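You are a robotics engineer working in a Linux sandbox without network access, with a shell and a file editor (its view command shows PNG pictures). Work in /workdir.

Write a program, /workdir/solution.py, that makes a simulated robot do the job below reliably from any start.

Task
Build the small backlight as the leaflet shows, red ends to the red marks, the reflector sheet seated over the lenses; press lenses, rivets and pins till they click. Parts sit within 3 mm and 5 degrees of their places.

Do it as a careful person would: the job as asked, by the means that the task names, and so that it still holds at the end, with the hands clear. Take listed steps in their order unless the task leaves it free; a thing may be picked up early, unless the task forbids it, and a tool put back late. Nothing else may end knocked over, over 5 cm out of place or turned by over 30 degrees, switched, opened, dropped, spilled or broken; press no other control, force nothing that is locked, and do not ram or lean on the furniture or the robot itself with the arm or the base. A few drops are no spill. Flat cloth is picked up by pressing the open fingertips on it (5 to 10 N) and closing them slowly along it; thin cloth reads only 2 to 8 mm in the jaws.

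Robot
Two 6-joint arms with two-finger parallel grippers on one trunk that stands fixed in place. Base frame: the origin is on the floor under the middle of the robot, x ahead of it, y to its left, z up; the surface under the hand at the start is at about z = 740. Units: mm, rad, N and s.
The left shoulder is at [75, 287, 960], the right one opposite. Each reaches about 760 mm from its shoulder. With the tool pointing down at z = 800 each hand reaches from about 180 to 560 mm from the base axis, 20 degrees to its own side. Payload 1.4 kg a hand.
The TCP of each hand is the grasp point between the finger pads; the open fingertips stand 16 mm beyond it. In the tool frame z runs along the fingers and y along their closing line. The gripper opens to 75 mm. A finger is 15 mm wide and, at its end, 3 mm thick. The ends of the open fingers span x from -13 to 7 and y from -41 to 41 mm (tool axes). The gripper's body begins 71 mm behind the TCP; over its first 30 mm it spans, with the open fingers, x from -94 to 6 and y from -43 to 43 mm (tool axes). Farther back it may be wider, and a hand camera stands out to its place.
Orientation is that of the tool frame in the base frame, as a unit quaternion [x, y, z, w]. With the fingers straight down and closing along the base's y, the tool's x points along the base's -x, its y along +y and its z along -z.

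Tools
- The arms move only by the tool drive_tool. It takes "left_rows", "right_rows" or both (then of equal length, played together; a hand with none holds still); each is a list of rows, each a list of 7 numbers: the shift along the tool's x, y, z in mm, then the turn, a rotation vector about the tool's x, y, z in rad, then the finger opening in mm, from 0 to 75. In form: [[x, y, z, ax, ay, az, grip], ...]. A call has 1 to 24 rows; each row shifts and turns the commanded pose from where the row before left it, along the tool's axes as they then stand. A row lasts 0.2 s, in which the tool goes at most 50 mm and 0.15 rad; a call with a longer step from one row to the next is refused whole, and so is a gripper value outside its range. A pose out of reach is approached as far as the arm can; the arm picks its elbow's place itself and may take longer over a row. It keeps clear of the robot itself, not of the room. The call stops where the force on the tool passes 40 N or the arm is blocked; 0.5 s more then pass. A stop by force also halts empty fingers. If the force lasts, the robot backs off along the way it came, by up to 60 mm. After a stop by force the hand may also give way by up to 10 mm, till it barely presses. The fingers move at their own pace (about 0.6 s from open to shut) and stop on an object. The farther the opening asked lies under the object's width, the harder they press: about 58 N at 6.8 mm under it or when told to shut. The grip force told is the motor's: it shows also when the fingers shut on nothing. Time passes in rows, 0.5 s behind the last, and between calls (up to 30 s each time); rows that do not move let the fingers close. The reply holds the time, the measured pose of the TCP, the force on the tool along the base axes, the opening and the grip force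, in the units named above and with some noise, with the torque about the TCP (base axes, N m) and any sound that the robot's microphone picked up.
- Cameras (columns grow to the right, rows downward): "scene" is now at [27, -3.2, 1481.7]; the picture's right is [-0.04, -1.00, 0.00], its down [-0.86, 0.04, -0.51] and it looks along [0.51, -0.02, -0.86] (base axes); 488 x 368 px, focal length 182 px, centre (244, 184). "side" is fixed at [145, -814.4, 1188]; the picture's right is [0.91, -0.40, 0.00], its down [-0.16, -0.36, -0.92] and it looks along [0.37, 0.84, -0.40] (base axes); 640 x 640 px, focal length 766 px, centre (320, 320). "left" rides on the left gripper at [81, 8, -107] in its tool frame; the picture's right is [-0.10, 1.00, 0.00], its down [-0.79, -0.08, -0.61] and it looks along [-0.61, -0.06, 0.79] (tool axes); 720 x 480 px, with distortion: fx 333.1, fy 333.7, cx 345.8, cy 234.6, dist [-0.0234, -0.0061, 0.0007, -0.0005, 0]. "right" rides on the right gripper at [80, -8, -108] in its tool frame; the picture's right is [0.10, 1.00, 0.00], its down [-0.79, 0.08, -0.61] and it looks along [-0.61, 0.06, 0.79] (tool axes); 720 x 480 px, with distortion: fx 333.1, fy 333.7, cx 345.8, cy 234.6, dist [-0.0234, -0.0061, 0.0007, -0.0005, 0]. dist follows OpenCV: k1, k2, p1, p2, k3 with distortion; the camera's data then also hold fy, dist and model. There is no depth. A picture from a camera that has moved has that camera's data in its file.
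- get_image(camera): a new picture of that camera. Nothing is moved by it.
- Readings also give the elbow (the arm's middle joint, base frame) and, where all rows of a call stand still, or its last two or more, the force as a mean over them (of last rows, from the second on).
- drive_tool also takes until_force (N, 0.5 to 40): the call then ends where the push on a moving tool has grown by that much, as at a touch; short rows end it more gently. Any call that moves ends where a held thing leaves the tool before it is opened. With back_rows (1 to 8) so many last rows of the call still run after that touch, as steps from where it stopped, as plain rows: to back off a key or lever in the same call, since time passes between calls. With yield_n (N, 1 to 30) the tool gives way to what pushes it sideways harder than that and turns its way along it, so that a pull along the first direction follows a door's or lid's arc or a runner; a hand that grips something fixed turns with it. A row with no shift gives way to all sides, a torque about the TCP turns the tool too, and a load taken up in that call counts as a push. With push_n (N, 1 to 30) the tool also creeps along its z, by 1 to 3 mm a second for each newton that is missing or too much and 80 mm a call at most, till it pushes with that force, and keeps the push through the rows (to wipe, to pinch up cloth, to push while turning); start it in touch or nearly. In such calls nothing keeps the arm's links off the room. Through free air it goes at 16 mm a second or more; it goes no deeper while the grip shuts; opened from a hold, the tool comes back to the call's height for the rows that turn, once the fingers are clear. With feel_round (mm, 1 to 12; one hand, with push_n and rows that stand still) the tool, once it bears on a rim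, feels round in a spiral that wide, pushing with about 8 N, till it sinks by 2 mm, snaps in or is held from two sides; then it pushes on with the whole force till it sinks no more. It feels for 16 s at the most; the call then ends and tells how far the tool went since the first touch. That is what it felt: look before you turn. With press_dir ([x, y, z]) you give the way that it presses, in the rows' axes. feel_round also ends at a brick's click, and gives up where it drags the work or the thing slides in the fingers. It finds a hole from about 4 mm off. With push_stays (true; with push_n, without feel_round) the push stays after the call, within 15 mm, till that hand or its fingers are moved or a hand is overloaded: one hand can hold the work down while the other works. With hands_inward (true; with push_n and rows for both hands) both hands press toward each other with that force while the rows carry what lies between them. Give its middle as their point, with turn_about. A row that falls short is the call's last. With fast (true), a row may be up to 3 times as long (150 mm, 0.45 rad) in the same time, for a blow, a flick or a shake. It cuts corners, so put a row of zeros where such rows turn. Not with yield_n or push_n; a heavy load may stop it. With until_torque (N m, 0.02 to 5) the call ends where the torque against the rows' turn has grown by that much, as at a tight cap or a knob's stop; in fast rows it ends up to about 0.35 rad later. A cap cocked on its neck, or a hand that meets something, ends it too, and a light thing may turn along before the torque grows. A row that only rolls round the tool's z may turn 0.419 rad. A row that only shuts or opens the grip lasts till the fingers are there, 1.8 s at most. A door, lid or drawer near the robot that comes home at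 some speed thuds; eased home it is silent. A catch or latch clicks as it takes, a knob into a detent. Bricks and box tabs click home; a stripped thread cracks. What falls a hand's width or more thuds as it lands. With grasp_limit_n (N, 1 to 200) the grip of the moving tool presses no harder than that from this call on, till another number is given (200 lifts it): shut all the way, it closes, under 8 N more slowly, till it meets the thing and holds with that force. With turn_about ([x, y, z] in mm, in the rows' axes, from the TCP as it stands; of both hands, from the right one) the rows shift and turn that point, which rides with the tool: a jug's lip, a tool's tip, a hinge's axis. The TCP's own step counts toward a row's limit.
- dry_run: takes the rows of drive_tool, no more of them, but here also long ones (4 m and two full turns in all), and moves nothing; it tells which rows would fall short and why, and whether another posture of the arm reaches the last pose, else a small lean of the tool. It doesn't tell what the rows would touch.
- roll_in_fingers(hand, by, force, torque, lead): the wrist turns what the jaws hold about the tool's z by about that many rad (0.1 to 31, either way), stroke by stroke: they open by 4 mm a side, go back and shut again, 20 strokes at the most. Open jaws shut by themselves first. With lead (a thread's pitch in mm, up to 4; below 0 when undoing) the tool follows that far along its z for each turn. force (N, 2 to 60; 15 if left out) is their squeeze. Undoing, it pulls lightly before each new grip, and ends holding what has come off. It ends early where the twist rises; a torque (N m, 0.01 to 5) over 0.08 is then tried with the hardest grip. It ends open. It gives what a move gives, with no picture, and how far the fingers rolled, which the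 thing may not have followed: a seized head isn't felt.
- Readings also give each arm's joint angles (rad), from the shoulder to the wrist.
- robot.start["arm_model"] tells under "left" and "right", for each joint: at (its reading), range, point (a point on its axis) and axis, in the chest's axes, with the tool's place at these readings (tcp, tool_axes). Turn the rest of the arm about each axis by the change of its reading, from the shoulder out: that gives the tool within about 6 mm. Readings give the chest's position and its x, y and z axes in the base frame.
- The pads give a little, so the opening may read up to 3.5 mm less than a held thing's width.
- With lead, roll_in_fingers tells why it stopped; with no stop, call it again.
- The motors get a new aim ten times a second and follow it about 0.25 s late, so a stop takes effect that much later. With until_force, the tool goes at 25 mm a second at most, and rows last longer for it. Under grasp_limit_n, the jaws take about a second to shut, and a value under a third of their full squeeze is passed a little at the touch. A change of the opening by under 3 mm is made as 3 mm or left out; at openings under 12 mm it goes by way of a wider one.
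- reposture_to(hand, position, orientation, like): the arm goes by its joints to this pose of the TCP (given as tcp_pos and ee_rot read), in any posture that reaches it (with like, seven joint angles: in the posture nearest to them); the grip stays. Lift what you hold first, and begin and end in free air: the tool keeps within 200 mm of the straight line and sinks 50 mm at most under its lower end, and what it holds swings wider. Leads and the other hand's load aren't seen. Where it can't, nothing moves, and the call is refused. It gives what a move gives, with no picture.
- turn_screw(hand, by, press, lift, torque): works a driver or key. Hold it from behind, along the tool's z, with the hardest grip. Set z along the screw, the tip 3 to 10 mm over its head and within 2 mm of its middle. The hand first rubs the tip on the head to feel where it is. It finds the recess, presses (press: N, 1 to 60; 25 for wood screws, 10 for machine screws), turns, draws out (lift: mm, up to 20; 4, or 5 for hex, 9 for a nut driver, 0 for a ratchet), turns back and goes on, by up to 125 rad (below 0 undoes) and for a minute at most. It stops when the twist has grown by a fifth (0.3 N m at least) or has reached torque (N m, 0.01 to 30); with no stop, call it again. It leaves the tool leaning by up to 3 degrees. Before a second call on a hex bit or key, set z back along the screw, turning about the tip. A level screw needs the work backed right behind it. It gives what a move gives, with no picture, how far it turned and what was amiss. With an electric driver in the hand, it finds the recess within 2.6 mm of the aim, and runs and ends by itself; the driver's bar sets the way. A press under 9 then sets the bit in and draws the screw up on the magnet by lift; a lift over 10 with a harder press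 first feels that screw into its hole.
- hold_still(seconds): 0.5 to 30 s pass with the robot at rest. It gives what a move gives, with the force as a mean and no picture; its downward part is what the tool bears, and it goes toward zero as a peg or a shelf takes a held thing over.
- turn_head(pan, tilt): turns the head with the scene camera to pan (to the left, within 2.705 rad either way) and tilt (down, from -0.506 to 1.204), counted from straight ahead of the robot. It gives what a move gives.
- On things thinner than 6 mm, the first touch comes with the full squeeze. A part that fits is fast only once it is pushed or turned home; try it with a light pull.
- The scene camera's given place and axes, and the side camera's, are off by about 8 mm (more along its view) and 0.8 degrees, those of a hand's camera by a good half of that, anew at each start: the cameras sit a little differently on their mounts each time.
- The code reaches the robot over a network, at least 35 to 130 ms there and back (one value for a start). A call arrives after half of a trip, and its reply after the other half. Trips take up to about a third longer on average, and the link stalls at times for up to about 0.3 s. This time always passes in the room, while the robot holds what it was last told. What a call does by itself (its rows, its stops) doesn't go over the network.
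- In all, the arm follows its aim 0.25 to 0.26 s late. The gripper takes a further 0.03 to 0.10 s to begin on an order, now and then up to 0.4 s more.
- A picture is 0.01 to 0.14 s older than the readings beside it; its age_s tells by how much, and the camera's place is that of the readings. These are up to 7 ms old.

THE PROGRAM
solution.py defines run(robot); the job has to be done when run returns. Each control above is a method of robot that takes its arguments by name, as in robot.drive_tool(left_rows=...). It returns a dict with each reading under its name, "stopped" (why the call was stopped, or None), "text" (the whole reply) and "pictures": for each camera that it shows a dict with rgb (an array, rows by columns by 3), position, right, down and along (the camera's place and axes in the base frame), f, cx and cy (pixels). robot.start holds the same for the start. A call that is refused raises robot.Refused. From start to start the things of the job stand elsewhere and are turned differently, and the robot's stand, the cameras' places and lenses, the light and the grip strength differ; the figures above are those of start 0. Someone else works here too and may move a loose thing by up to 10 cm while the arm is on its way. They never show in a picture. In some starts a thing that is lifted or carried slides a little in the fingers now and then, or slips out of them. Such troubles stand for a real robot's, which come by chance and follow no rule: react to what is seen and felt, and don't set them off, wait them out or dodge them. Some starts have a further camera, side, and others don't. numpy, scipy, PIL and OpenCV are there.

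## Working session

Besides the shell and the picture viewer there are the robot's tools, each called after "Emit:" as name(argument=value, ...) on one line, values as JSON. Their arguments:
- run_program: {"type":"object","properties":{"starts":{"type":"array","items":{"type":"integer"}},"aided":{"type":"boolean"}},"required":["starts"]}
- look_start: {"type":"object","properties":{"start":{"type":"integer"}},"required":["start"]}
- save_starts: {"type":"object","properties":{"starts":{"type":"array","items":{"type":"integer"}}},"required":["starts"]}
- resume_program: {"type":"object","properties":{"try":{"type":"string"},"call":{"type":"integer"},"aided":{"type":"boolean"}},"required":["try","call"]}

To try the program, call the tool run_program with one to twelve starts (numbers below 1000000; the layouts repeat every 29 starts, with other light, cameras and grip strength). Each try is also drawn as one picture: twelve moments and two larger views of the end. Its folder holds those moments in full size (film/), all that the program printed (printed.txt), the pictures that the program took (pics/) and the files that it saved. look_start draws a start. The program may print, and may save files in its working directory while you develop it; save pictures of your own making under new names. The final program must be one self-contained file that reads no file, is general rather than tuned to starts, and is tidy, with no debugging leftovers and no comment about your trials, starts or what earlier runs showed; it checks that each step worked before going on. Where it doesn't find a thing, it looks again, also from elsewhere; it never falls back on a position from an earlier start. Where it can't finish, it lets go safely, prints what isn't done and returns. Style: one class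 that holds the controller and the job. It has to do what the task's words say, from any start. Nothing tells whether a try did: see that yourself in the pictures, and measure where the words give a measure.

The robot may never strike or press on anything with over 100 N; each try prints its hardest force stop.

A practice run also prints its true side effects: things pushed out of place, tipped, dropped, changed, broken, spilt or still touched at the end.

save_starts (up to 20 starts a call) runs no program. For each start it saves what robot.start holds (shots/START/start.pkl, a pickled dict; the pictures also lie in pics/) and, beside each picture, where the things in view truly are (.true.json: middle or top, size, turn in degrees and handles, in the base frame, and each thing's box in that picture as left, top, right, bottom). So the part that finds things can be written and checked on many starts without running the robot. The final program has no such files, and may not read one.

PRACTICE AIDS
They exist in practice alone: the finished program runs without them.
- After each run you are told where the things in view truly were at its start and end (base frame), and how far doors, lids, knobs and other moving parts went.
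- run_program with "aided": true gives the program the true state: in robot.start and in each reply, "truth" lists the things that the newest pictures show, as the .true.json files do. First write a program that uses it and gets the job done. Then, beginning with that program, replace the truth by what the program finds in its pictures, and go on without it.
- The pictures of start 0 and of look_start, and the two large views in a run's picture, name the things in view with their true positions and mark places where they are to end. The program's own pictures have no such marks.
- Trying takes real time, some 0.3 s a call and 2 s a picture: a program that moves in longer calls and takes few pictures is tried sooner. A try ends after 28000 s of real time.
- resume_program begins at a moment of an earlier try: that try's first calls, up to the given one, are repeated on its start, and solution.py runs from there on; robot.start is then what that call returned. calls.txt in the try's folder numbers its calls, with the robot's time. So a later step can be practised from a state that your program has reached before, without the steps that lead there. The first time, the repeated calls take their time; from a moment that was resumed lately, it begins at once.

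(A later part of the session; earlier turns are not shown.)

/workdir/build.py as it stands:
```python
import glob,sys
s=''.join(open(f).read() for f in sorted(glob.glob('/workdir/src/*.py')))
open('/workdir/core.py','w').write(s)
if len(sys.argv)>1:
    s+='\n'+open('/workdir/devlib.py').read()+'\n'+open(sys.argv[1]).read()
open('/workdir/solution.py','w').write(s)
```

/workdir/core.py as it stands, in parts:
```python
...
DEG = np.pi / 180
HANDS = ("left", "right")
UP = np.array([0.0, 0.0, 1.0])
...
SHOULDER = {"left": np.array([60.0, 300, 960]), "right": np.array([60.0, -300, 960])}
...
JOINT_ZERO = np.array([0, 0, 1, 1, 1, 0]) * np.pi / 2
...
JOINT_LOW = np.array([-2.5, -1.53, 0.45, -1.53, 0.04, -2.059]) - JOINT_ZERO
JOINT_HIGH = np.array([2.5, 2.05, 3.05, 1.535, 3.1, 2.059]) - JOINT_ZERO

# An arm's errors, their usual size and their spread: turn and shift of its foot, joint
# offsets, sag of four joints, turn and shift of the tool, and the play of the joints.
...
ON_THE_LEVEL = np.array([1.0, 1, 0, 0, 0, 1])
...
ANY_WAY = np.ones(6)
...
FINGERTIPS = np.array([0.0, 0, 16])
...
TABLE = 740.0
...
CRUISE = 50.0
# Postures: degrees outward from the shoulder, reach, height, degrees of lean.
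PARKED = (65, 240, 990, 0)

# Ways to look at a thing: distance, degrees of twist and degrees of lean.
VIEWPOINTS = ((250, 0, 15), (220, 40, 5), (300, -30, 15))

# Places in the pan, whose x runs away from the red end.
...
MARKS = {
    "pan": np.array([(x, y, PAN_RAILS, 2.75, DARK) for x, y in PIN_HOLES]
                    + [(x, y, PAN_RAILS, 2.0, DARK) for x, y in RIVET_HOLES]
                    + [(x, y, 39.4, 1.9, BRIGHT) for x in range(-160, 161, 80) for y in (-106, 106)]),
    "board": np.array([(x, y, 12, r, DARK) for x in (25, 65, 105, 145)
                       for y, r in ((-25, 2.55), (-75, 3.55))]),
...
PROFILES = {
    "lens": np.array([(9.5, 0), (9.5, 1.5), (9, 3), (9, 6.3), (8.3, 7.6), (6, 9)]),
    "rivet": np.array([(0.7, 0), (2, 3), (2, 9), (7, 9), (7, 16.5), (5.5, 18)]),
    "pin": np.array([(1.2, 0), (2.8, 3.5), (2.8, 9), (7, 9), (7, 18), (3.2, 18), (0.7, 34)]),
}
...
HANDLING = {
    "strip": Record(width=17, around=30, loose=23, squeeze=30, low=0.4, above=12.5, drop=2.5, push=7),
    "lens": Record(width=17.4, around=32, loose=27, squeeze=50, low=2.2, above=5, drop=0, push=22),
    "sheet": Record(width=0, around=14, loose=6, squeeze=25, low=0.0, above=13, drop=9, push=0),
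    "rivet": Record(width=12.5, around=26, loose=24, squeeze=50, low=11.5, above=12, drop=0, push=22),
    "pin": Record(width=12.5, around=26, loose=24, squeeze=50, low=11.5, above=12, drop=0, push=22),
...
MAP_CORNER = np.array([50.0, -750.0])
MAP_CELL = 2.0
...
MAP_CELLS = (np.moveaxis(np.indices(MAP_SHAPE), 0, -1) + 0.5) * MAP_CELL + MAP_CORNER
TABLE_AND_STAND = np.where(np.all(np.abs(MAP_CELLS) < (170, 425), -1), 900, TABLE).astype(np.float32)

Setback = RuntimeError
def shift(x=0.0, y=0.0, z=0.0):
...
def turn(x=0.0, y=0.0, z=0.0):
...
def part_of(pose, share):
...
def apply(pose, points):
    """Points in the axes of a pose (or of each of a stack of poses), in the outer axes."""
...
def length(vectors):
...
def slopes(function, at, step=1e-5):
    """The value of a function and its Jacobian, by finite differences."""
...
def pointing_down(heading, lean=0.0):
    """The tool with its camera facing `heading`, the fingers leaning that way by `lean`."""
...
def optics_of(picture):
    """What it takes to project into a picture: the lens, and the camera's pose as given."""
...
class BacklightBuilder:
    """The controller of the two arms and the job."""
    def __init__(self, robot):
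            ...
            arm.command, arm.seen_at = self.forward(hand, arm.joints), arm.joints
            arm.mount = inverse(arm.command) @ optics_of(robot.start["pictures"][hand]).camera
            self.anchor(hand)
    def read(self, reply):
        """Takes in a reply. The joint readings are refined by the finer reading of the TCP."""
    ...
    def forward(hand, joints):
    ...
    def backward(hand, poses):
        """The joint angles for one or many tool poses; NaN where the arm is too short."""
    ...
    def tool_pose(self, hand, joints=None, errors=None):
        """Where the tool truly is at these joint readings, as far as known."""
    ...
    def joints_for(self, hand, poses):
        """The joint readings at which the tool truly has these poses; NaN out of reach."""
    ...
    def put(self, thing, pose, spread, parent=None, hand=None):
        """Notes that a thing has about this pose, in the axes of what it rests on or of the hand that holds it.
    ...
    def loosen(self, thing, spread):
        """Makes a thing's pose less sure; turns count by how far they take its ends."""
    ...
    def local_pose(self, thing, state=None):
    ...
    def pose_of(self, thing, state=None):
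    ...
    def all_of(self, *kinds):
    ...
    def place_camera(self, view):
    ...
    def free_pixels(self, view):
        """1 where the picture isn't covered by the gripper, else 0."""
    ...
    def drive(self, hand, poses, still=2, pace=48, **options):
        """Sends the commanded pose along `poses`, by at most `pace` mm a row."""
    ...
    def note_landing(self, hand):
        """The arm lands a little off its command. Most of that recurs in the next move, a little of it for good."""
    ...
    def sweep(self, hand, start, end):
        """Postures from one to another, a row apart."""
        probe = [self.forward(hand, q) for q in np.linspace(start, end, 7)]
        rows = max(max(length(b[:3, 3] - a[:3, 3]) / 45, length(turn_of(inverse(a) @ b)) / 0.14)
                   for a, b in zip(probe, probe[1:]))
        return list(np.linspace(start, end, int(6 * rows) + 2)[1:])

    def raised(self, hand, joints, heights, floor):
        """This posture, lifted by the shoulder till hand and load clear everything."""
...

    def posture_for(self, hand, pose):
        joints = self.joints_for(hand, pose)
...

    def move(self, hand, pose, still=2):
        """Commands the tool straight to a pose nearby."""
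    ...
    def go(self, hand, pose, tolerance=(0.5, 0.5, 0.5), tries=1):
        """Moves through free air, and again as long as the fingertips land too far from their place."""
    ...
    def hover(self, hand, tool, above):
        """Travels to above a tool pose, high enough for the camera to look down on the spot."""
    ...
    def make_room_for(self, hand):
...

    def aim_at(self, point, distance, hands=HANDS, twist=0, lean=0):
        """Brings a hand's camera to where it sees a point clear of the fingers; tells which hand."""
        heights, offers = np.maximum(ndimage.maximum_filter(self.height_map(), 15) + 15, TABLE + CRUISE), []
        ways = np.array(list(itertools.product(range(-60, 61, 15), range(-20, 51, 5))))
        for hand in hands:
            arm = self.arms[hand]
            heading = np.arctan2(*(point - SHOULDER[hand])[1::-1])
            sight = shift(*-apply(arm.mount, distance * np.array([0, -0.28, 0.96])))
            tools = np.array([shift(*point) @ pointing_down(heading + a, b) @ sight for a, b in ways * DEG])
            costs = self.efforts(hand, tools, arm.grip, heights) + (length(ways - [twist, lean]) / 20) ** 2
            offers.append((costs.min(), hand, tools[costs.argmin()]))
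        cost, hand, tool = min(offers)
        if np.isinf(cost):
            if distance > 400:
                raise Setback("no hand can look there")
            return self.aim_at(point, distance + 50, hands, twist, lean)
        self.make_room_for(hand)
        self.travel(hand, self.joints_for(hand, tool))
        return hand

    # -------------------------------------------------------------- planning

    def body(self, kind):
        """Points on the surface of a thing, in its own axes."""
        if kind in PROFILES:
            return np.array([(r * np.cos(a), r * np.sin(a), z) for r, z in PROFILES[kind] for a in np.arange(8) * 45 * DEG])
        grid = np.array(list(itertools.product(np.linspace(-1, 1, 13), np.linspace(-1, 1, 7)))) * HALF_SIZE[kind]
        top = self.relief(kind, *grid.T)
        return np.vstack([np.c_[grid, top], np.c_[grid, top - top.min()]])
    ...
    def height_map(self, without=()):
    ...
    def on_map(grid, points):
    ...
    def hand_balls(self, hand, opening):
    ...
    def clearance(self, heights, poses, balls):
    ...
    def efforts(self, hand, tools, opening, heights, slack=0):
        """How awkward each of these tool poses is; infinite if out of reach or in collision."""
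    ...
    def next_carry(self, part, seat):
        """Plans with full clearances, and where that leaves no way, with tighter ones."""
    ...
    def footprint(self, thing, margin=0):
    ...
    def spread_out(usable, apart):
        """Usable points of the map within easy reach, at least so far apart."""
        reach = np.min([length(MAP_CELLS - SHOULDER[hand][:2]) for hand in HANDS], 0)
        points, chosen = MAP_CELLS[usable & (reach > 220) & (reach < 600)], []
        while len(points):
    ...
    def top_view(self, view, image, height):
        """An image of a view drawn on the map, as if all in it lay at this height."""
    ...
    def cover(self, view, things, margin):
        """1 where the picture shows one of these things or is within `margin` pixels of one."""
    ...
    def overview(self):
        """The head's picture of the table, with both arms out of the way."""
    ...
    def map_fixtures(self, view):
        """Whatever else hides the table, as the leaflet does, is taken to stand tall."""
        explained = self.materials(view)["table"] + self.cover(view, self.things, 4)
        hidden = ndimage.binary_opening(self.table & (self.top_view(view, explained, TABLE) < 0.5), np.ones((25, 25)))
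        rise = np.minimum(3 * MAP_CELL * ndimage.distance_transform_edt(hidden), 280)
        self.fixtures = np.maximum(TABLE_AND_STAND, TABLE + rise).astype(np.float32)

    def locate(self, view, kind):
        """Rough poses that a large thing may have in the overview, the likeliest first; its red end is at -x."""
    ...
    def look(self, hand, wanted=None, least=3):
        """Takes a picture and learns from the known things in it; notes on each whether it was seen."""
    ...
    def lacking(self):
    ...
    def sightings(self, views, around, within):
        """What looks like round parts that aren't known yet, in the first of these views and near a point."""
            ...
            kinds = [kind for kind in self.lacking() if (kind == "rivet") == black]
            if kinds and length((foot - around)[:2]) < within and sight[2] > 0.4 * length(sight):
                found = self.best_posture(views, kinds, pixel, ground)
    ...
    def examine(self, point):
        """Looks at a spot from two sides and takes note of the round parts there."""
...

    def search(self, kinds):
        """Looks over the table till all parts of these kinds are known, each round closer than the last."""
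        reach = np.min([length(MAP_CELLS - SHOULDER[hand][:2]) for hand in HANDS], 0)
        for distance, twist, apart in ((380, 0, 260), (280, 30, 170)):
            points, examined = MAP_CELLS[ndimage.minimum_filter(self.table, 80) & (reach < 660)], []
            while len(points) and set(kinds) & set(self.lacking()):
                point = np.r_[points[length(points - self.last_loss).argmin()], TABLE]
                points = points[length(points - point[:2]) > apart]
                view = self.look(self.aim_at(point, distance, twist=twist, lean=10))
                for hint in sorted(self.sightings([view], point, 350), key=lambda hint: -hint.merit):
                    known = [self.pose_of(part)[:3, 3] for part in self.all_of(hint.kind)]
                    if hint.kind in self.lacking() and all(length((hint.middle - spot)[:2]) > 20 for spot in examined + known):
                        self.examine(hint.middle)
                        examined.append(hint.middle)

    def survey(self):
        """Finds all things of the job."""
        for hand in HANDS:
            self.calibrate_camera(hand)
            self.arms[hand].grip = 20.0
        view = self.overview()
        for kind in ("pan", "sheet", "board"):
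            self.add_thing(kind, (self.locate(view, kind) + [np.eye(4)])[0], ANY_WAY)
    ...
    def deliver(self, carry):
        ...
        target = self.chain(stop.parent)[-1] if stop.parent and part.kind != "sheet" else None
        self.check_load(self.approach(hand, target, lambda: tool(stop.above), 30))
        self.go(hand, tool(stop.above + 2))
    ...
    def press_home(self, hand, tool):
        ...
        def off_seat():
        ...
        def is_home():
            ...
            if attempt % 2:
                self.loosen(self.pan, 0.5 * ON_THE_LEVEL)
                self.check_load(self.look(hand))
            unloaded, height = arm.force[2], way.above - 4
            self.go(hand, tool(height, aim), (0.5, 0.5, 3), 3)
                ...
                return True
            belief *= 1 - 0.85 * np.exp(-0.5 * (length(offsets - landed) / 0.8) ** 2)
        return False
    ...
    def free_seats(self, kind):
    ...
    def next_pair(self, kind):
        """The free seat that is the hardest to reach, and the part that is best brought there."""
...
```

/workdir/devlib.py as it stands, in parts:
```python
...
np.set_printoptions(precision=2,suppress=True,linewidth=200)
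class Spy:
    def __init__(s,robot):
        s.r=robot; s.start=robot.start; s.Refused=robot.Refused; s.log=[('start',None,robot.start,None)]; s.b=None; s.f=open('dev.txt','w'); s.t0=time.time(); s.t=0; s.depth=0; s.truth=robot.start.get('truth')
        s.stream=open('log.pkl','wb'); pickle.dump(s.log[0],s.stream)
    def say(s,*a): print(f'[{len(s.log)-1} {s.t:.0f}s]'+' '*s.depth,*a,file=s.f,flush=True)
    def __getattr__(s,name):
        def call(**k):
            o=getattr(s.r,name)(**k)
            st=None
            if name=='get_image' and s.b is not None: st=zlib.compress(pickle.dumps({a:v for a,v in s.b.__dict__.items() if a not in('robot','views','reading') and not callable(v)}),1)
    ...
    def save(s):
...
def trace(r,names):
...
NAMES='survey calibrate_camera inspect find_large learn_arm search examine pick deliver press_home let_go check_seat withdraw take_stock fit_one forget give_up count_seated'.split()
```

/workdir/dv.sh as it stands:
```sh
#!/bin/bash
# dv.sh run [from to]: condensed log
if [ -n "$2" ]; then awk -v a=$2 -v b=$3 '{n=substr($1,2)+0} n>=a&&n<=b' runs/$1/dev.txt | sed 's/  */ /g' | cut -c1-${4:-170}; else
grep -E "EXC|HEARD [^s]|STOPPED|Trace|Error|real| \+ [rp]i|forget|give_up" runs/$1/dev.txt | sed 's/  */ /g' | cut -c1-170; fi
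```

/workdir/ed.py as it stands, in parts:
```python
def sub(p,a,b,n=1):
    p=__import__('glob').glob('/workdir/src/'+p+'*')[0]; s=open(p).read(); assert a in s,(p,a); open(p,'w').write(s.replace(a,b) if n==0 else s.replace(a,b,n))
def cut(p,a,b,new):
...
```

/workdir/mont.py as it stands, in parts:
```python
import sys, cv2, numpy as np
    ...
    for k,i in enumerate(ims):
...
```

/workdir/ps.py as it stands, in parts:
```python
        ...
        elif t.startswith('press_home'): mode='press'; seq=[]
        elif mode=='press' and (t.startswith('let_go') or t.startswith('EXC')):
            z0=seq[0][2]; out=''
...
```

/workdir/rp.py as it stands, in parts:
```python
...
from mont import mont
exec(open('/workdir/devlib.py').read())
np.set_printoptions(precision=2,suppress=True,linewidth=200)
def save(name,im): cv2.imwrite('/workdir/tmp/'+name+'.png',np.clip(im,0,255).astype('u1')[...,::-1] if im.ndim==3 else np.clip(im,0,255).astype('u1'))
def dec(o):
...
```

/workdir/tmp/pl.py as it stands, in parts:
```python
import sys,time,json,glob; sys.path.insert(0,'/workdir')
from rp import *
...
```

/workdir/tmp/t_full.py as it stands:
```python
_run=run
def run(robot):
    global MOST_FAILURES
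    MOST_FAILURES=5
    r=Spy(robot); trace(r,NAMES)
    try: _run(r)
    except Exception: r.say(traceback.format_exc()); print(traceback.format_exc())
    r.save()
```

```bash
cd /workdir && python3 - <<'E'
from ed import *
cut('40','    def raised(','    def posture_for','''    def evade(self, hand, joints, heights):
        """This posture, or the nearest higher or more folded one in which hand and load clear these heights."""
        arm = self.arms[hand]
        balls, pose = self.hand_balls(hand, arm.grip), self.tool_pose(hand, joints)
        if arm.held:
            load = apply(self.local_pose(arm.held), self.body(arm.held.kind))
            balls = np.vstack([balls, np.pad(load, ((0, 0), (0, 1)))])
        if self.clearance(heights, pose, balls) > 0:
            return joints
        about = shift(*pose[:3, 3]) @ turn(z=joints[0])
        poses = about @ [shift(-back, 0, up) @ turn(y=-lean * DEG) for up, back, lean in EVASIONS] @ inverse(about) @ pose
        postures = self.joints_for(hand, poses)
        costs = EVASIONS @ [1, 1.5, 4] - 50 * np.minimum(self.clearance(heights, poses, balls), 0) + 0 * postures[:, 0]
        return joints if np.isnan(costs).all() else postures[np.nanargmin(costs)]

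    def travel(self, hand, joints):
        """Goes to a posture, over the low things and round the tall ones."""
        heights = self.height_map() + 8
        start, end = self.arms[hand].joints, self.evade(hand, joints, ndimage.maximum_filter(heights, 9))
        heights = np.maximum(ndimage.maximum_filter(heights, 31), TABLE + CRUISE)
        way = [self.evade(hand, q, heights) for q in [start] + self.sweep(hand, start, end)[:-1]]
        self.drive(hand, [self.forward(hand, q) for q in way + [end] if q is not start])
        self.note_landing(hand)

''')
cut('40','    def move(','    def go(','''    def move(self, hand, pose, still=2, push=0):
        """Commands the tool straight to a pose nearby, and the joints so far beyond it as to press down with `push`."""
        joints = self.posture_for(hand, pose)
        levers = slopes(lambda q: apply(self.tool_pose(hand, q), FINGERTIPS), joints)[1][2]
        command = self.forward(hand, joints - push * levers / JOINT_STIFFNESS) @ inverse(self.arms[hand].lag)
        self.drive(hand, [command], still, 14)

''')
sub('00','''JOINT_HIGH = np.array([2.5, 2.05, 3.05, 1.535, 3.1, 2.059]) - JOINT_ZERO
''','''JOINT_HIGH = np.array([2.5, 2.05, 3.05, 1.535, 3.1, 2.059]) - JOINT_ZERO
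JOINT_STIFFNESS = np.array([350e3, 350e3, 350e3, 40e3, 40e3, 40e3])
''')
sub('00','''PARKED = (65, 240, 990, 0)
''','''PARKED = (65, 240, 990, 0)

# Ways for a hand to evade things: how far up, how far back, degrees of lean.
EVASIONS = np.array(list(itertools.product((0, 8, 16, 25, 35, 50, 70, 100, 140, 180), range(0, 241, 20), (0, 15))))
''')
cut('50','''        rise = np.minimum(3 * MAP_CELL * ndimage.distance''','    def locate','''        rise = ndimage.maximum_filter1d(np.minimum(4 * MAP_CELL * np.cumsum(hidden, 0), 500), 21, 1)
        neighbours = ~ndimage.maximum_filter(self.table, 41) & self.table.any(1, keepdims=True)
        self.fixtures = np.maximum(TABLE_AND_STAND, TABLE + np.maximum(rise, 80 * neighbours)).astype(np.float32)

''')
sub('50','is taken to stand tall."""','is taken to stand tall; the next tables hold low things."""')
cut('40','    def aim_at(',None,'''    def aim_at(self, point, distance, hands=HANDS, twist=0, lean=0):
        """Brings a hand's camera to where it sees a point past fingers and rims; tells which hand."""
        walls = ndimage.maximum_filter(self.height_map(without=self.all_of(*PROFILES)), 7)
        heights, offers = np.maximum(ndimage.maximum_filter(walls, 9) + 15, TABLE + CRUISE), []
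        foot = np.r_[point[:2], self.on_map(walls, point) + 6]
        ways = np.array(list(itertools.product(range(-105, 106, 15), range(-20, 51, 5), (16, 26), (0, 40, 80))))
        for hand in hands:
            arm = self.arms[hand]
            heading = np.arctan2(*(point - SHOULDER[hand])[1::-1])
            tools = np.array([shift(*point) @ pointing_down(heading + a * DEG, b * DEG)
                              @ shift(*-apply(arm.mount @ turn(x=above * DEG), (distance + farther) * UP))
                              for a, b, above, farther in ways])
            sights = (tools @ arm.mount)[:, None, :3, 3] - foot
            rays = foot + sights / length(sights)[..., None] * np.arange(2, 90, 3)[:, None]
            hidden = np.maximum(self.on_map(walls, rays) - rays[..., 2], 0).max(1)
            costs = (self.efforts(hand, tools, arm.grip, heights) + 2 * hidden
                     + length((ways - [twist, lean, 16, 0]) / [20, 20, 10, 30]) ** 2)
            offers.append((costs.min(), hand, tools[costs.argmin()]))
        cost, hand, tool = min(offers)
        if np.isinf(cost):
            if distance > 400:
                raise Setback("no hand can look there")
            return self.aim_at(point, distance + 100, hands, twist, lean)
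        self.make_room_for(hand)
        self.travel(hand, self.joints_for(hand, tool))
        return hand

''')
sub('55','sight[2] > 0.4 * length(sight)','sight[2] > 0.25 * length(sight)')
cut('55','    def search(','    def survey','''    def search(self, kinds):
        """Looks over the table till all parts of these kinds are known, in the second round from closer."""
        trays = self.all_of("pan", "sheet")
        inside = np.any([self.footprint(tray, 12) for tray in trays], 0)
        wanted = ndimage.minimum_filter(self.table & (self.fixtures == TABLE), 25) & (MAP_REACH < 740)
        for distance, twist in ((380, 0), (280, 30 * (-1) ** self.failures)):
            unseen, examined = wanted & ~(inside & (not self.setbacks)), []
            while unseen.any() and set(kinds) & set(self.lacking()):
                gain = ndimage.uniform_filter(unseen * 1.0, 120) * unseen / (100 + length(MAP_CELLS - self.last_loss))
                point = np.r_[MAP_CELLS.reshape(-1, 2)[gain.argmax()], TABLE]
                view = self.look(self.aim_at(point, distance, twist=twist, lean=10))
                free, covered = (self.top_view(view, image, TABLE + 8) > 0.5 for image in (view.free, self.cover(view, trays, 1)))
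                shown = ndimage.minimum_filter(free, 15) & (inside | ~covered)
                away = length(MAP_CELLS - point[:2])
                unseen = ndimage.binary_opening(unseen & ~(shown & (away < 0.7 * distance)) & (away > 60), iterations=3)
                for hint in sorted(self.sightings([view], point, 350), key=lambda hint: -hint.merit):
                    known = [self.pose_of(part)[:3, 3] for part in self.all_of(hint.kind)]
                    if hint.kind in self.lacking() and all(length((hint.middle - spot)[:2]) > 20 for spot in examined + known):
                        self.examine(hint.middle)
                        examined.append(hint.middle)

''')
sub('00','''TABLE_AND_STAND =''','''MAP_REACH = np.linalg.norm(np.abs(MAP_CELLS) - SHOULDER["left"][:2], axis=-1)
TABLE_AND_STAND =''')
sub('45','''        reach = np.min([length(MAP_CELLS - SHOULDER[hand][:2]) for hand in HANDS], 0)
        points, chosen = MAP_CELLS[usable & (reach > 220) & (reach < 600)], []''','''        points, chosen = MAP_CELLS[usable & (MAP_REACH > 220) & (MAP_REACH < 600)], []''')
cut('60','            unloaded, height = arm.force[2], way.above - 4','            belief *= 1','''            unloaded, height, push = arm.force[2], way.above - 4, 0
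            self.go(hand, tool(height, aim), (0.5, 0.5, 3), 3)
            landed, most = off_seat()[:2], way.push * (1 + 0.13 * min(attempt, 2))
            while not is_home() and height > -12 and push < 40 and length(off_seat()[:2] - landed) < 5:
                borne = arm.force[2] - unloaded
                if borne > most:
                    break
                if borne < 4 and not push:
                    height -= 5 if height > 0 else 3
                else:
                    push += np.clip(most - borne, 4, 11)
                self.move(hand, tool(height, aim), 1, push)
            if push:
                self.move(hand, tool(height, aim), 0)
            for thing in [self.pan] + self.all_of("strip"):
                self.loosen(thing, 0.3 * ON_THE_LEVEL)
            if is_home():
                return True
''')
sub('60','''                self.loosen(self.pan, 0.5 * ON_THE_LEVEL)
                self.check_load''','''                self.check_load''')
E
cat > tmp/tv.py <<'E'
"""offline: clearance of carries with large loads, all layouts"""
import sys; sys.path.insert(0,'/workdir'); sys.path.insert(0,'/workdir/tmp')
from pl import *
ims=[]
for k in map(int,sys.argv[1:]):
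    b=layout(k); view=optics_of(b.robot.start['pictures']['scene'])
    b.make_room_for=lambda h:None; b.robot.get_image=lambda camera:b.robot.start
    tb=b.table; b.overview(); b.table=b.table|(tb&(MAP_CELLS[...,0]<850)); px=b.pose_of(b.pan)[0,3]
    b.fixtures=np.maximum(TABLE_AND_STAND,TABLE+np.clip(4*(MAP_CELLS[...,0]-b.pose_of(b.things[2])[0,3]-240),0,500)*(np.abs(MAP_CELLS[...,1]-b.pose_of(b.things[2])[1,3]-245)<240)).astype('f')
    s=f'{k}:'; im=np.dstack([np.clip((b.height_map()-740)*2,0,255)]*3).astype('u1').copy()
    for kind in list(HANDLING)[:3]:
        while b.free_seats(kind):
            seat,part=b.next_pair(kind)
            for _ in range(4):
                c=b.next_carry(part,seat)
                if kind!='lens':
                    a=b.arms[c.hand]; a.grip=0; a.joints=b.joints_for(c.hand,shift(z=40)@b.pose_of(part)@c.grasp); b.put(part,inverse(c.grasp),ANY_WAY,hand=c.hand); a.held=part
                    c=b.next_carry(part,seat); W=[]; b.drive=lambda h,p,*x:W.extend(p); b.note_landing=lambda h:None
                    b.hover(c.hand,shift(z=c.stop.above)@b.pose_of(c.stop.parent)@c.end@c.grasp,30)
                    W=[b.forward(c.hand,a.joints)]+W; W=[p@part_of(inverse(p)@q,f) for p,q in zip(W,W[1:]) for f in (.25,.5,.75,1)]
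                    P=np.array([b.tool_pose(c.hand,b.backward(c.hand,w)) for w in W])@b.local_pose(part); pts=apply(P,b.body(kind))
                    s+=f' {kind}{len(W)//4}:{(pts[...,2]-b.on_map(ndimage.maximum_filter(b.height_map(),15),pts)).min():.0f}'; a.held=None
                    if kind=='sheet':
                        for p in P[::4]: cv2.polylines(im,[((apply(p,[[174,99,27],[174,-99,27],[-174,-99,27],[-174,99,27]])[:,:2]-MAP_CORNER)/2)[:,::-1].astype(int)],True,(255,int(np.clip(2*(p[2,3]-790),0,255)),0),2)
                b.put(part,c.end,ANY_WAY,c.stop.parent); part.seat=c.stop.seat
                if part.seat: break
    print(s,end=' '); im=cv2.resize(im[::-1,::-1][50:,:700],None,fx=.35,fy=.35,interpolation=cv2.INTER_AREA); cv2.putText(im,str(k),(2,14),0,.5,(255,255,0),1); ims.append(im)
save('m',mont(ims,6))
E
time python3 tmp/tv.py $(seq 0 28)
```

```text
0: strip13:15 strip16:11 sheet10:11 1: strip12:12 strip12:11 sheet15:11 2: strip10:14 strip10:14 sheet18:12 3: strip16:13 strip18:12 sheet9:12 4: strip14:14 strip16:21 sheet13:11 5: strip12:13 strip13:15 sheet14:8 6: strip15:14 strip17:16 sheet20:11 7: strip13:14 strip13:11 sheet11:12 8: strip12:14 strip13:13 sheet12:14 9: strip11:12 strip12:13 sheet10:12 10: strip12:13 strip12:11 sheet5:36 sheet13:12 11: strip5:15 strip8:17 sheet12:16 12: strip13:13 strip13:12 sheet12:14 13: strip12:14 strip12:18 sheet5:24 sheet12:13 14: strip4:33 strip20:12 strip4:31 strip20:14 sheet8:-32 15: strip13:16 strip14:16 sheet19:13 16: strip15:13 strip12:13 strip25:-36 sheet7:36 sheet10:11 17: strip6:15 strip9:41 sheet7:36 sheet9:19 18: strip14:11 strip17:13 sheet13:12 19: strip13:14 strip13:18 sheet12:14 20: strip16:12 strip12:14 strip25:10 sheet17:-52 21: strip13:11 strip13:12 sheet14:11 22: strip15:13 strip17:13 sheet17:14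 23: strip11:12 strip11:12 sheet12:24 sheet8:12 24: strip12:14 strip12:12 sheet10:-9 25: strip15:12 strip19:12 sheet10:12 26: strip11:12 strip10:21 sheet17:15 27: strip23:12 strip2:19 strip24:12 sheet9:14 28: strip13:13 strip13:12 sheet18:3 
real	1m9.485s
user	1m9.039s
sys	0m0.549s
```

View /workdir/tmp/m.png

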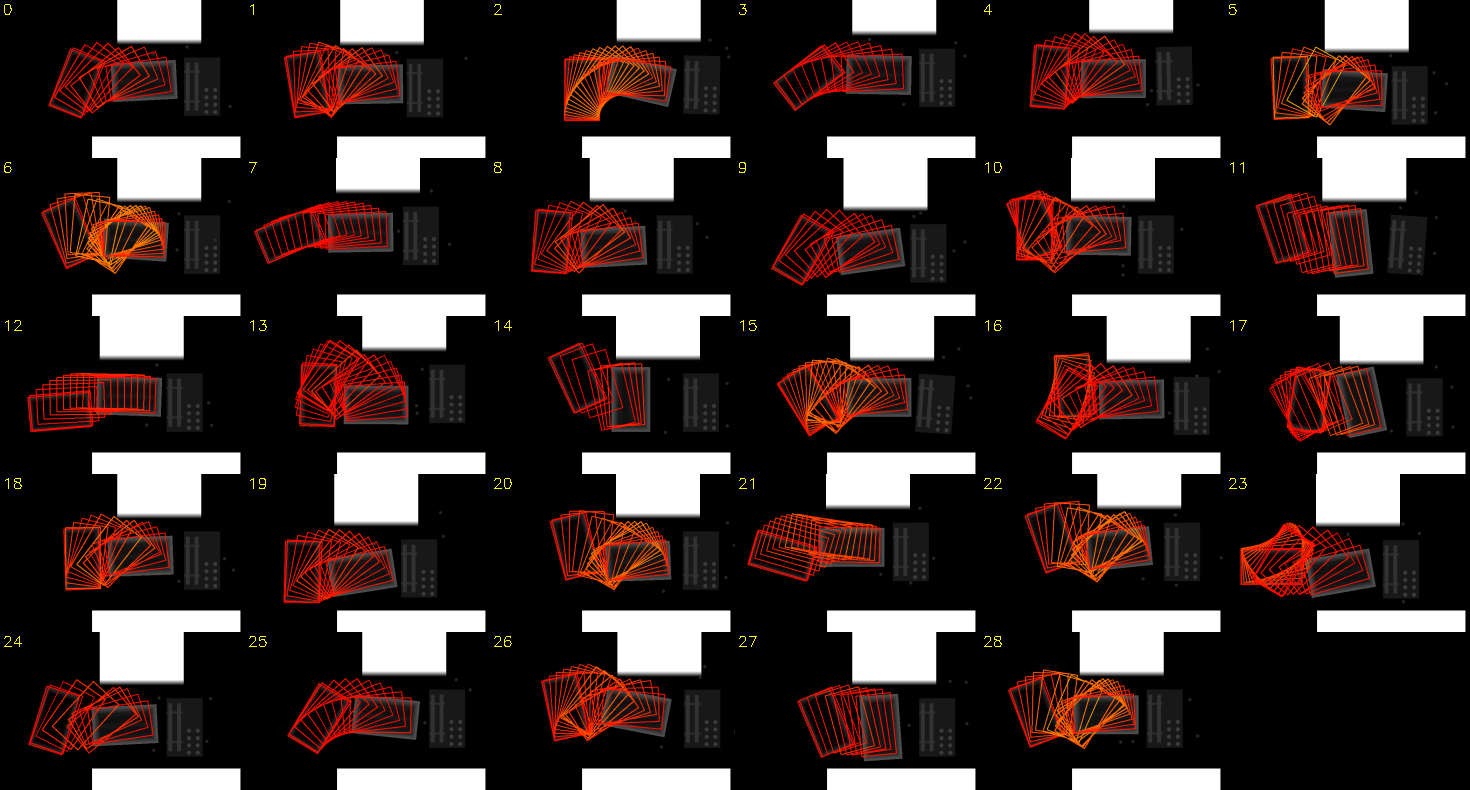

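```bash
cd /workdir && python3 - <<'E'
from ed import *
sub('40','''        """Postures from one to another, a row apart."""
''','''        """Postures from one to another, a row apart; a large load is carried at half the speed."""
        held = self.arms[hand].held
''')
sub('40','int(6 * rows) + 2)[1:])','int(rows * (12 if held and held.kind in MARKS else 6)) + 2)[1:])')
s=open('devlib.py').read()
s=s.replace("            o=getattr(s.r,name)(**k)\n","            if time.time()-s.t0>s.limit: raise KeyboardInterrupt\n            o=getattr(s.r,name)(**k)\n").replace("class Spy:\n","class Spy:\n    limit=2700\n")
open('devlib.py','w').write(s)
open('tmp/t_full.py','w').write('''_run=run
def run(robot):
    global MOST_FAILURES
    MOST_FAILURES=4
    r=Spy(robot); trace(r,NAMES)
    f=BacklightBuilder.fit_one
    def fit_one(b,kind):
        try: f(b,kind)
        except Setback as e:
            if 'to be found' in str(e): raise KeyboardInterrupt
            raise
    BacklightBuilder.fit_one=fit_one
    try: _run(r)
    except KeyboardInterrupt: print('dev stop')
    except Exception: r.say(traceback.format_exc()); print(traceback.format_exc())
    r.save()
''')
E
python3 tmp/tv.py 5 14 16 20 24 28; cat > tmp/sim_search.py <<'E'
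"""offline: how many views the search takes (no pictures)"""
import sys,time; sys.path.insert(0,'/workdir')
from rp import *
R=Rep(sys.argv[1]); b=R.b; v=R.photo(26,True); n=[0]
b.map_fixtures(optics_of(dec([e for e in R.L if e[0]=='get_image' and e[1]['camera']=='scene'][0][2])['pictures']['scene']))
def drive(h,p,*a,**k): b.arms[h].joints=b.backward(h,p[-1]); b.arms[h].command=p[-1]; n[0]+=len(p)
def look(h,*a):
    v.hand=h; v.joints=b.arms[h].joints; b.place_camera(v); v.free=b.free_pixels(v); return v
b.drive=drive; b.look=look; b.sightings=lambda *a:[]; f=b.aim_at
def aim(p,*a,**k):
    t=time.time(); h=f(p,*a,**k); c=(b.tool_pose(h)@b.arms[h].mount)[:3,3]; print(p[:2],h[0],(c-p).round(),(b.arms[h].joints[5]/DEG).round(),round(time.time()-t,1),end='; '); return h
b.aim_at=aim; b.search(['rivet']); print(n)
for tw in(-35,35): aim(np.array([661,274,752.]),210,twist=tw); aim(np.array([762,-115,752.]),210,twist=tw)
save('m',np.clip((b.height_map()-740)*2+30*b.table,0,255)[::-1,::-1])
E
python3 tmp/sim_search.py 014_start7
```

```text
5: strip24:13 strip25:12 sheet27:14 14: strip8:30 strip39:12 strip8:30 strip39:14 sheet15:-23 16: strip29:11 strip23:12 strip48:12 sheet13:36 sheet19:11 20: strip31:12 strip23:12 strip48:10 sheet33:-21 24: strip23:14 strip24:12 sheet19:12 28: strip25:12 strip26:12 sheet34:12 [ 449. -197.] r [-189.  -65.  324.] 1.0 0.2; [ 637. -121.] r [-236.  -88.  284.] 2.0 0.2; [645. 423.] l [-227.  -33.  303.] -1.0 0.2; [339. 179.] l [-179.   93.  322.] -1.0 0.2; [355. 563.] l [-160. -123.  322.] 0.0 0.2; [683. -69.] r [-234. -184.  236.] -18.0 0.2; [699. 385.] l [-277.  -23.  259.] -1.0 0.2; [381.  61.] l [-153.  131.  322.] -1.0 0.2; [ 329. -299.] r [-199.  -15.  324.] -0.0 0.2; [633. 695.] l [-205. -219.  234.] -20.0 0.2; [645. 227.] l [-225.   42.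  303.] -1.0 0.2; [415. 559.] l [-193. -123.  303.] 0.0 0.2; [ 509. -219.] r [-220.  -54.  305.] 1.0 0.2; [651. 287.] l [-192.  125.  303.] 35.0 0.2; [613. 753.] l [-168. -221.  259.] -18.0 0.2; [ 449. -197.] r [ -96. -111.  238.] -30.0 0.2; [585. -37.] r [-103. -175.  192.] -32.0 0.2; [ 679. -231.] r [-170. -138.  174.] -32.0 0.2; [647. 143.] l [-193.    6.  255.] -19.0 0.2; [645. 445.] l [-115. -170.  191.] -53.0 0.2; [329. 105.] l [-146.   26.  237.] -36.0 0.2; [451. 491.] l [ -80. -100.  249.] -32.0 0.2; [ 357. -223.] r [ -97. -110.  238.] -31.0 0.2; [331. 361.] l [-100.  -79.  249.] -33.0 0.2; [677. 587.] l [-161. -127.  191.] -17.0 0.2; [391.  17.] l [-144.   37.  237.] -35.0 0.2; [ 735. -209.] r [-211. -100.  154.] -14.0 0.2; [333. 663.] l [ -28. -146.  237.] -33.0 0.2; [401. 381.] l [-115.  -94.  237.] -35.0 0.2; [459. -89.] r [ -69. -130.  238.] -30.0 0.2; [645. 209.] l [-168.  -12.  223.] -18.0 0.4; [633. 695.] l [-172. -184.  197.] -18.0 0.2; [645. 275.] l [-171.  -77.  208.] -35.0 0.2; [381. 701.] l [ -36. -165.  223.] -34.0 0.2; [613. 753.] l [-145. -185.  152.] -17.0 0.2; [ 605. -317.] r [-159.  -97.  209.] -32.0 0.2; [517. 487.] l [-107.  -69.  249.] -16.0 0.2; [588]
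[661. 274.] l [-101.  116.  143.] 45.0 0.2; [ 762. -115.] r [-199.   -7.   66.] 16.0 0.2; [661. 274.] l [-127.  -61.  156.] -32.0 0.3; [ 762. -115.] r [-169. -106.   66.] -10.0 0.2; 
```

View /workdir/tmp/m.png

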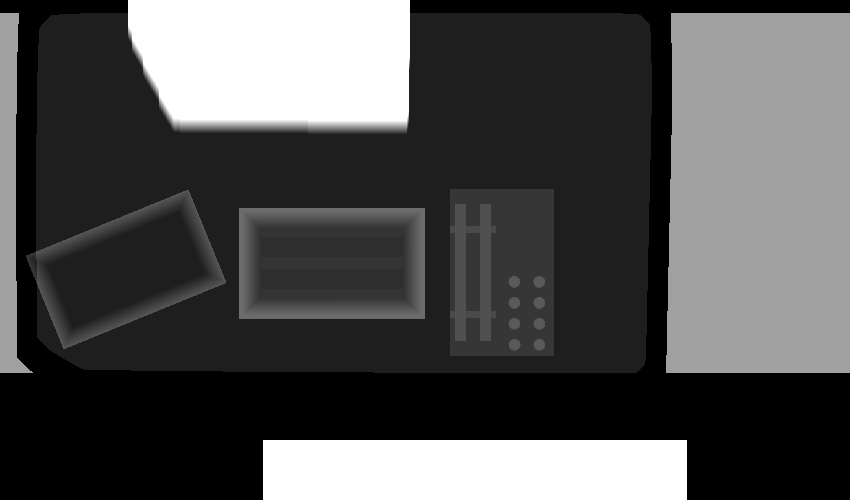

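```bash
cd /workdir && python3 build.py tmp/t_full.py; python3 -c "import solution"
```

```text
(no output)
```

Emit:
run_program(starts=[36,45], aided=true)

```text
start 36: the program ran to its end; ended at 755 s after 509 calls; force stops 0; side effects: none; picture: runs/015_start36/film.png
truly, at the start (base frame, mm): small backlight pan middle [523.0, 289.0, 759.0], turned -89.0 degrees; short backlight strip middle [505.0, 27.0, 765.0], turned 0.0 degrees; short backlight strip middle [505.0, -23.0, 765.0], turned 0.0 degrees; small reflector sheet middle [506.0, 698.0, 753.0], turned -67.0 degrees; clip-on lens middle [360.0, -80.0, 765.0], turned -90.0 degrees; clip-on lens middle [402.0, -80.0, 765.0], turned -90.0 degrees; clip-on lens middle [444.0, -80.0, 765.0], turned -90.0 degrees; clip-on lens middle [486.0, -80.0, 765.0], turned -90.0 degrees; clip-on lens middle [360.0, -130.0, 765.0], turned -90.0 degrees; clip-on lens middle [402.0, -130.0, 765.0], turned -90.0 degrees; clip-on lens middle [444.0, -130.0, 765.0], turned -90.0 degrees; clip-on lens middle [486.0, -130.0, 765.0], turned -90.0 degrees; push rivet middle [456.0, -219.0, 749.0], turned -152.0 degrees; push rivet middle [762.0, -116.0, 749.0], turned 11.0 degrees; push rivet middle [661.0, 273.0, 749.0], turned -129.0 degrees; push rivet middle [532.0, 73.0, 749.0], turned 114.0 degrees
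truly, at the end (base frame, mm): small backlight pan middle [523.0, 289.0, 759.0], turned -89.0 degrees; short backlight strip middle [557.0, 288.0, 751.0], turned -89.0 degrees; short backlight strip middle [489.0, 288.0, 751.0], turned -89.0 degrees; small reflector sheet middle [522.0, 288.0, 764.0], turned -89.0 degrees; clip-on lens middle [558.0, 185.0, 755.0], turned -50.0 degrees; clip-on lens middle [556.0, 391.0, 755.0], turned -29.0 degrees; clip-on lens middle [557.0, 323.0, 755.0], turned -40.0 degrees; clip-on lens middle [488.0, 391.0, 755.0], turned -49.0 degrees; clip-on lens middle [557.0, 253.0, 755.0], turned -29.0 degrees; clip-on lens middle [490.0, 185.0, 755.0], turned -59.0 degrees; clip-on lens middle [489.0, 253.0, 755.0], turned -39.0 degrees; clip-on lens middle [489.0, 323.0, 755.0], turned -39.0 degrees; push rivet middle [464.0, 217.0, 753.0], turned -104.0 degrees; push rivet middle [771.0, -122.0, 747.0], turned 56.0 degrees; push rivet middle [581.0, 358.0, 753.0], turned -121.0 degrees; push rivet middle [582.0, 218.0, 753.0], turned 117.0 degrees
Setback: the rivet did not come into the jaws
Setback: no hand can bring a rivet to its place
Setback: no hand can bring a rivet to its place
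Setback: no hand can bring a rivet to its place
Setback: no hand can bring a rivet to its place
Stopped because no hand can bring a rivet to its place. Not fitted: 1 x rivet, 4 x pin

start 45: the program ran to its end; ended at 1016 s after 637 calls; force stops 0; side effects: none; picture: runs/015_start45/film.png
truly, at the start (base frame, mm): small backlight pan middle [473.0, 83.0, 759.0], turned -89.0 degrees; short backlight strip middle [436.0, -177.0, 765.0], turned 0.0 degrees; short backlight strip middle [436.0, -227.0, 765.0], turned 0.0 degrees; small reflector sheet middle [553.0, 408.0, 753.0], turned 7.0 degrees; clip-on lens middle [291.0, -284.0, 765.0], turned -90.0 degrees; clip-on lens middle [333.0, -284.0, 765.0], turned -90.0 degrees; clip-on lens middle [375.0, -284.0, 765.0], turned -90.0 degrees; clip-on lens middle [417.0, -284.0, 765.0], turned -90.0 degrees; clip-on lens middle [291.0, -334.0, 765.0], turned -90.0 degrees; clip-on lens middle [333.0, -334.0, 765.0], turned -90.0 degrees; clip-on lens middle [375.0, -334.0, 765.0], turned -90.0 degrees; clip-on lens middle [417.0, -334.0, 765.0], turned -90.0 degrees; push rivet middle [762.0, -349.0, 749.0], turned 98.0 degrees; push rivet middle [632.0, -416.0, 749.0], turned -136.0 degrees; push rivet middle [607.0, -289.0, 752.0], turned -116.0 degrees; push rivet middle [395.0, -134.0, 749.0], turned 104.0 degrees
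truly, at the end (base frame, mm): small backlight pan middle [470.0, 84.0, 759.0], turned -88.0 degrees; short backlight strip middle [505.0, 84.0, 751.0], turned -88.0 degrees; short backlight strip middle [437.0, 82.0, 751.0], turned -87.0 degrees; small reflector sheet middle [472.0, 84.0, 764.0], turned -88.0 degrees; clip-on lens middle [503.0, 119.0, 755.0], turned -18.0 degrees; clip-on lens middle [501.0, 187.0, 755.0], turned -27.0 degrees; clip-on lens middle [438.0, 47.0, 755.0], turned -47.0 degrees; clip-on lens middle [506.0, 49.0, 755.0], turned -47.0 degrees; clip-on lens middle [432.0, 184.0, 755.0], turned -118.0 degrees; clip-on lens middle [435.0, 117.0, 755.0], turned -98.0 degrees; clip-on lens middle [441.0, -21.0, 755.0], turned -35.0 degrees; clip-on lens middle [509.0, -18.0, 755.0], turned -58.0 degrees; push rivet middle [409.0, 150.0, 753.0], turned 90.0 degrees; push rivet middle [414.0, 11.0, 753.0], turned -112.0 degrees; push rivet middle [532.0, 15.0, 753.0], turned -88.0 degrees; push rivet middle [527.0, 155.0, 753.0], turned 154.0 degrees
The backlight is built.
```

```bash
cd /workdir; sed -i "s/(t.startswith('let_go') or t.startswith('EXC'))/t.startswith(('let_go','EXC','deliver'))/" ps.py; python3 ps.py 015_start36 015_start45; ./dv.sh 015_start36; ./dv.sh 015_start45; python3 tr.py 015_start36 rivet 478 503
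```

```text
015_start36
  65 l strip#12 lean20  (0, 34, 8) w16.9 g[0.3 -1.1 0.5]  (-0.6 0.4 z-8.5 F1) OK
  86 l strip#13 lean25  (0, -34, 8) w16.9 g[0.3 0.3 0.3]  (0.0 0.1 z-8.4 F-0) OK
  120 l lens#14 lean20  (103, 34, 11) w17.5 g[-0.3 0.0 -0.1]  OK
  155 l lens#16 lean20  (-103, 34, 11) w17.5 g[-0.1 0.1 0.9]  OK
  191 l lens#15 lean20  (35, 34, 11) w17.3 g[-0.4 -0.6 0.4]  OK
  227 l lens#18 lean20  (-35, 34, 11) w17.8 g[-0.1 0.7 -0.4]  OK
  260 l lens#17 lean16  (103, -34, 11) w17.6 g[0.8 0.1 -0.3]  OK
  292 l lens#20 lean16  (-103, -34, 11) w17.6 g[0.1 0.5 -1.2]  OK
  328 l lens#19 lean12  (35, -34, 11) w17.6 g[0.1 0.2 -0.7]  OK
  364 l lens#21 lean12  (-35, -34, 11) w17.6 g[0.0 -0.6 -0.4]  OK
  404 l rivet#27 lean24  (70, 59, 3.5) w12.4 g[0.6 0.1 0.6]  OK
  424 l rivet#29 lean36  (-70, 59, 3.5) w12.4 g[0.9 0.0 0.2]  OK
  448 l rivet#24 lean44  (70, -59, 3.5) w12.4 g[1.2 -0.8 0.5]  OK
015_start45
  71 l strip#12 lean40  (0, 34, 8) w16.7 g[0.7 -0.5 1.1]  (-0.3 0.1 z-8.5 F0) OK
  112 l strip#13 lean20  (0, -34, 8) w16.7 g[-2.2 1.2 2.8]  (-0.5 -0.5 z-8.6 F2) OK
  152 r lens#21 lean24  (103, 34, 11) w17.9 g[-0.1 -0.5 -0.8]  OK
  186 l lens#20 lean24  (35, 34, 11) w17.5 g[0.6 -1.0 -0.6]  OK
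  223 l lens#14 lean16  (-35, 34, 11) w17.9 g[0.6 -0.2 -0.9]  OK
  257 r lens#19 lean20  (103, -34, 11) w17.5 g[0.5 0.3 -0.4]  OK
  292 l lens#16 lean16  (-103, 34, 11) w17.5 g[0.4 -0.3 -0.2]  OK
  326 r lens#18 lean24  (35, -34, 11) w17.9 g[0.1 -0.3 -0.6]  OK
  361 l lens#17 lean16  (-35, -34, 11) w17.5 g[0.6 0.3 0.0]  OK
  397 l lens#15 lean12  (-103, -34, 11) w17.5 g[-0.3 -0.2 -0.3]  OK
  440 r rivet#23 lean32  (70, 59, 3.5) w12.5 g[0.5 0.3 0.2]  OK
  462 l rivet#25 lean28  (-70, 59, 3.5) w12.2 g[0.2 -0.1 -0.6]  OK
  489 r rivet#24 lean32  (70, -59, 3.5) w12.5 g[0.2 0.1 0.1]  OK
  510 r rivet#26 lean56  (-70, -59, 3.5) w12.5 g[0.4 -0.1 0.5]  OK
  541 r pin#22 lean20  (69, 0, 3.5) w12.5 g[0.3 -0.3 -0.2]  OK
  562 r pin#27 lean36  (125, 0, 3.5) w12.5 g[-0.2 0.1 -1.7]  OK
  584 l pin#29 lean40  (-69, 0, 3.5) w12.2 g[-0.5 0.3 -0.8]  OK
  605 l pin#28 lean44  (-125, 0, 3.5) w12.5 g[0.4 -0.5 -0.7]  OK
[32 70s] + pin#22[ 362.3 -197.6 740. ]y0t0
[32 70s] + pin#23[ 382.5 -170. 747. ]y-90t90
[36 78s] + rivet#24[ 456.1 -217.9 740. ]y0t0
[40 86s] + pin#25[ 583.4 -213.9 740. ]y0t0
[44 92s] + rivet#26[ 762.1 -112.6 740. ]y0t0
[49 106s] + rivet#27[532.9 74.4 740. ]y0t0
[59 132s] + pin#28[386.6 235.2 740. ]y0t0
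[65 141s] + rivet#29[661. 275.3 740. ]y0t0
[483 684s] EXC RuntimeError('the rivet did not come into the jaws')
[484 686s] forget rivet#26[ 762.7 -114.1 740. ]y3t0
[496 711s] + rivet#30[ 762.8 -112.6 747. ]y-30t90
[496 711s] EXC RuntimeError('no hand can bring a rivet to its place')
[500 725s] EXC RuntimeError('no hand can bring a rivet to its place')
[504 736s] EXC RuntimeError('no hand can bring a rivet to its place')
[508 748s] EXC RuntimeError('no hand can bring a rivet to its place')
[508 748s] give_up
[509 755s] real 1168 cpu 109
[32 70s] + pin#22[ 333.7 -421.6 740. ]y0t0
[36 78s] + rivet#23[ 607.6 -288.4 743. ]y0t0
[40 85s] + rivet#24[ 632.9 -417.1 740. ]y0t0
[44 93s] + rivet#25[ 396.1 -133.7 740. ]y0t0
[50 106s] + rivet#26[ 760.3 -349.8 740. ]y0t0
[54 113s] + pin#27[ 637.7 -201.5 740. ]y0t0
[59 127s] + pin#28[633.2 -4. 740. ]y0t0
[71 157s] + pin#29[639. 88.5 740. ]y0t0
[637 1016s] real 1516 cpu 102
478 mv [764.4, -110.5, 755.2] miss [1.1, -0.0, -0.2] F [-5 -1  1] | [762, -116, 749] y11 t0
479 mv [764.4, -110.5, 755.2] miss [-0.4, 0.1, -1.2] F [ 4  1 -1] | [762, -116, 749] y11 t0
480 mv [764.4, -110.5, 755.2] miss [-0.3, 0.9, -1.0] F [ 4  1 -2] | [762, -116, 749] y11 t0
481 mv [764.4, -110.5, 755.2] miss [0.3, 0.1, 0.1] F [-3 -1  0] | [762, -116, 749] y11 t0
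482 grip (0, 50) 0.0 [ 765.2 -110.3 756.6] | [771, -122, 747] y56 t90
483 grip (26,) 25.9 [ 763.5 -111. 753.7] | [771, -122, 747] y56 t90
483 EXC RuntimeError('the rivet did not come into the jaws') 
483 withdraw 
484 mv [763.5, -111.0, 788.7] miss [0.9, 0.3, -1.9] F [ 1  1 -1] 
484 forget rivet#26[ 762.7 -114.1 740. ]y3t0 
484 take_stock 
487 inspect pan#9[522.9 288.9 740. ]y-89t0 
489 look left ('pan', True) sheet#10:16/0.16/d0.6 pan#9:8/0.22/d0.2 
489 fit_one rivet 
489 search ['rivet'] 
492 look right board#11:4/0.06/d0.5 
492 examine [ 773.5 -123.1 748.3] 
494 look right 
496 look right board#11:3/0.06/d1.8 
496 + rivet#30[ 762.8 -112.6 747. ]y-30t90 
496 EXC RuntimeError('no hand can bring a rivet to its place') 
496 withdraw 
496 take_stock 
498 inspect pan#9[522.7 289. 740. ]y-89t0 
500 look left ('pan', True) rivet#30:69/0.52/d0.3 rivet#30:70/0.49/d1.2 sheet#10:17/0.16/d0.6 pan#9:8/0.29/d0.2 
500 fit_one rivet 
500 EXC RuntimeError('no hand can bring a rivet to its place') 
500 withdraw 
500 take_stock 
502 inspect pan#9[522.7 288.9 740. ]y-89t0 
```

```bash
cd /workdir && python3 tr.py 015_start36 rivet 469 478 | tail -12; grep get_image runs/015_start36/calls.txt | awk '$1>469 && $1<500' | cut -d' ' -f1 | tr '\n' ' '; python3 sh.py 015_start36 474 476 494 496 -c 200,80,500,280;  python3 - <<'E'
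import sys; sys.path.insert(0,'/workdir')
from rp import *
R=Rep('015_start36'); b=R.b; R.photo(476,True)
for i in (476,481,482):
    b.read(R.rd(i)); P=b.tool_pose('right'); print(P, b.arms['right'].joints/DEG)
E
```

```text
469 grip (24,) 24.5 [468.7 218.2 756.4] 
470 mv [468.7, 218.2, 791.4] miss [-0.9, 0.2, -1.2] F [ 0  0 -2] 
470 fit_one rivet 
470 pick right rivet#26[ 762.4 -114. 740. ]y1t0 cost19.5 lean58 -> [385. 271. 740.] 
474 look right ('rivet', True) rivet#26:77/0.73/d2.9 
475 mv [764.4, -110.5, 757.7] miss [-1.0, 0.5, 0.9] F [-7 -1  2] | [762, -116, 749] y11 t0
476 look right ('rivet', True) rivet#26:80/0.74/d3.0 
477 mv [764.4, -110.5, 755.2] miss [1.2, 1.0, 0.9] F [-5 -1  1] | [762, -116, 749] y11 t0
478 mv [764.4, -110.5, 755.2] miss [1.1, -0.0, -0.2] F [-5 -1  1] | [762, -116, 749] y11 t0
474 476 487 489 492 494 496 498 [[  -0.08   -0.68    0.73  752.52]
 [  -0.73    0.54    0.43 -118.35]
 [  -0.68   -0.5    -0.54  768.  ]
 [   0.      0.      0.      1.  ]] [ 13.95  78.95 -46.66 -92.66 -13.91 -42.11]
[[  -0.05   -0.69    0.72  754.1 ]
 [  -0.73    0.52    0.45 -120.39]
 [  -0.68   -0.5    -0.53  763.5 ]
 [   0.      0.      0.      1.  ]] [ 13.35  79.93 -47.36 -93.01 -15.92 -43.49]
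[[  -0.05   -0.69    0.72  754.66]
 [  -0.73    0.52    0.45 -120.28]
 [  -0.68   -0.5    -0.53  764.73]
 [   0.      0.      0.      1.  ]] [ 13.35  80.13 -48.22 -92.16 -15.9  -43.5 ]
```

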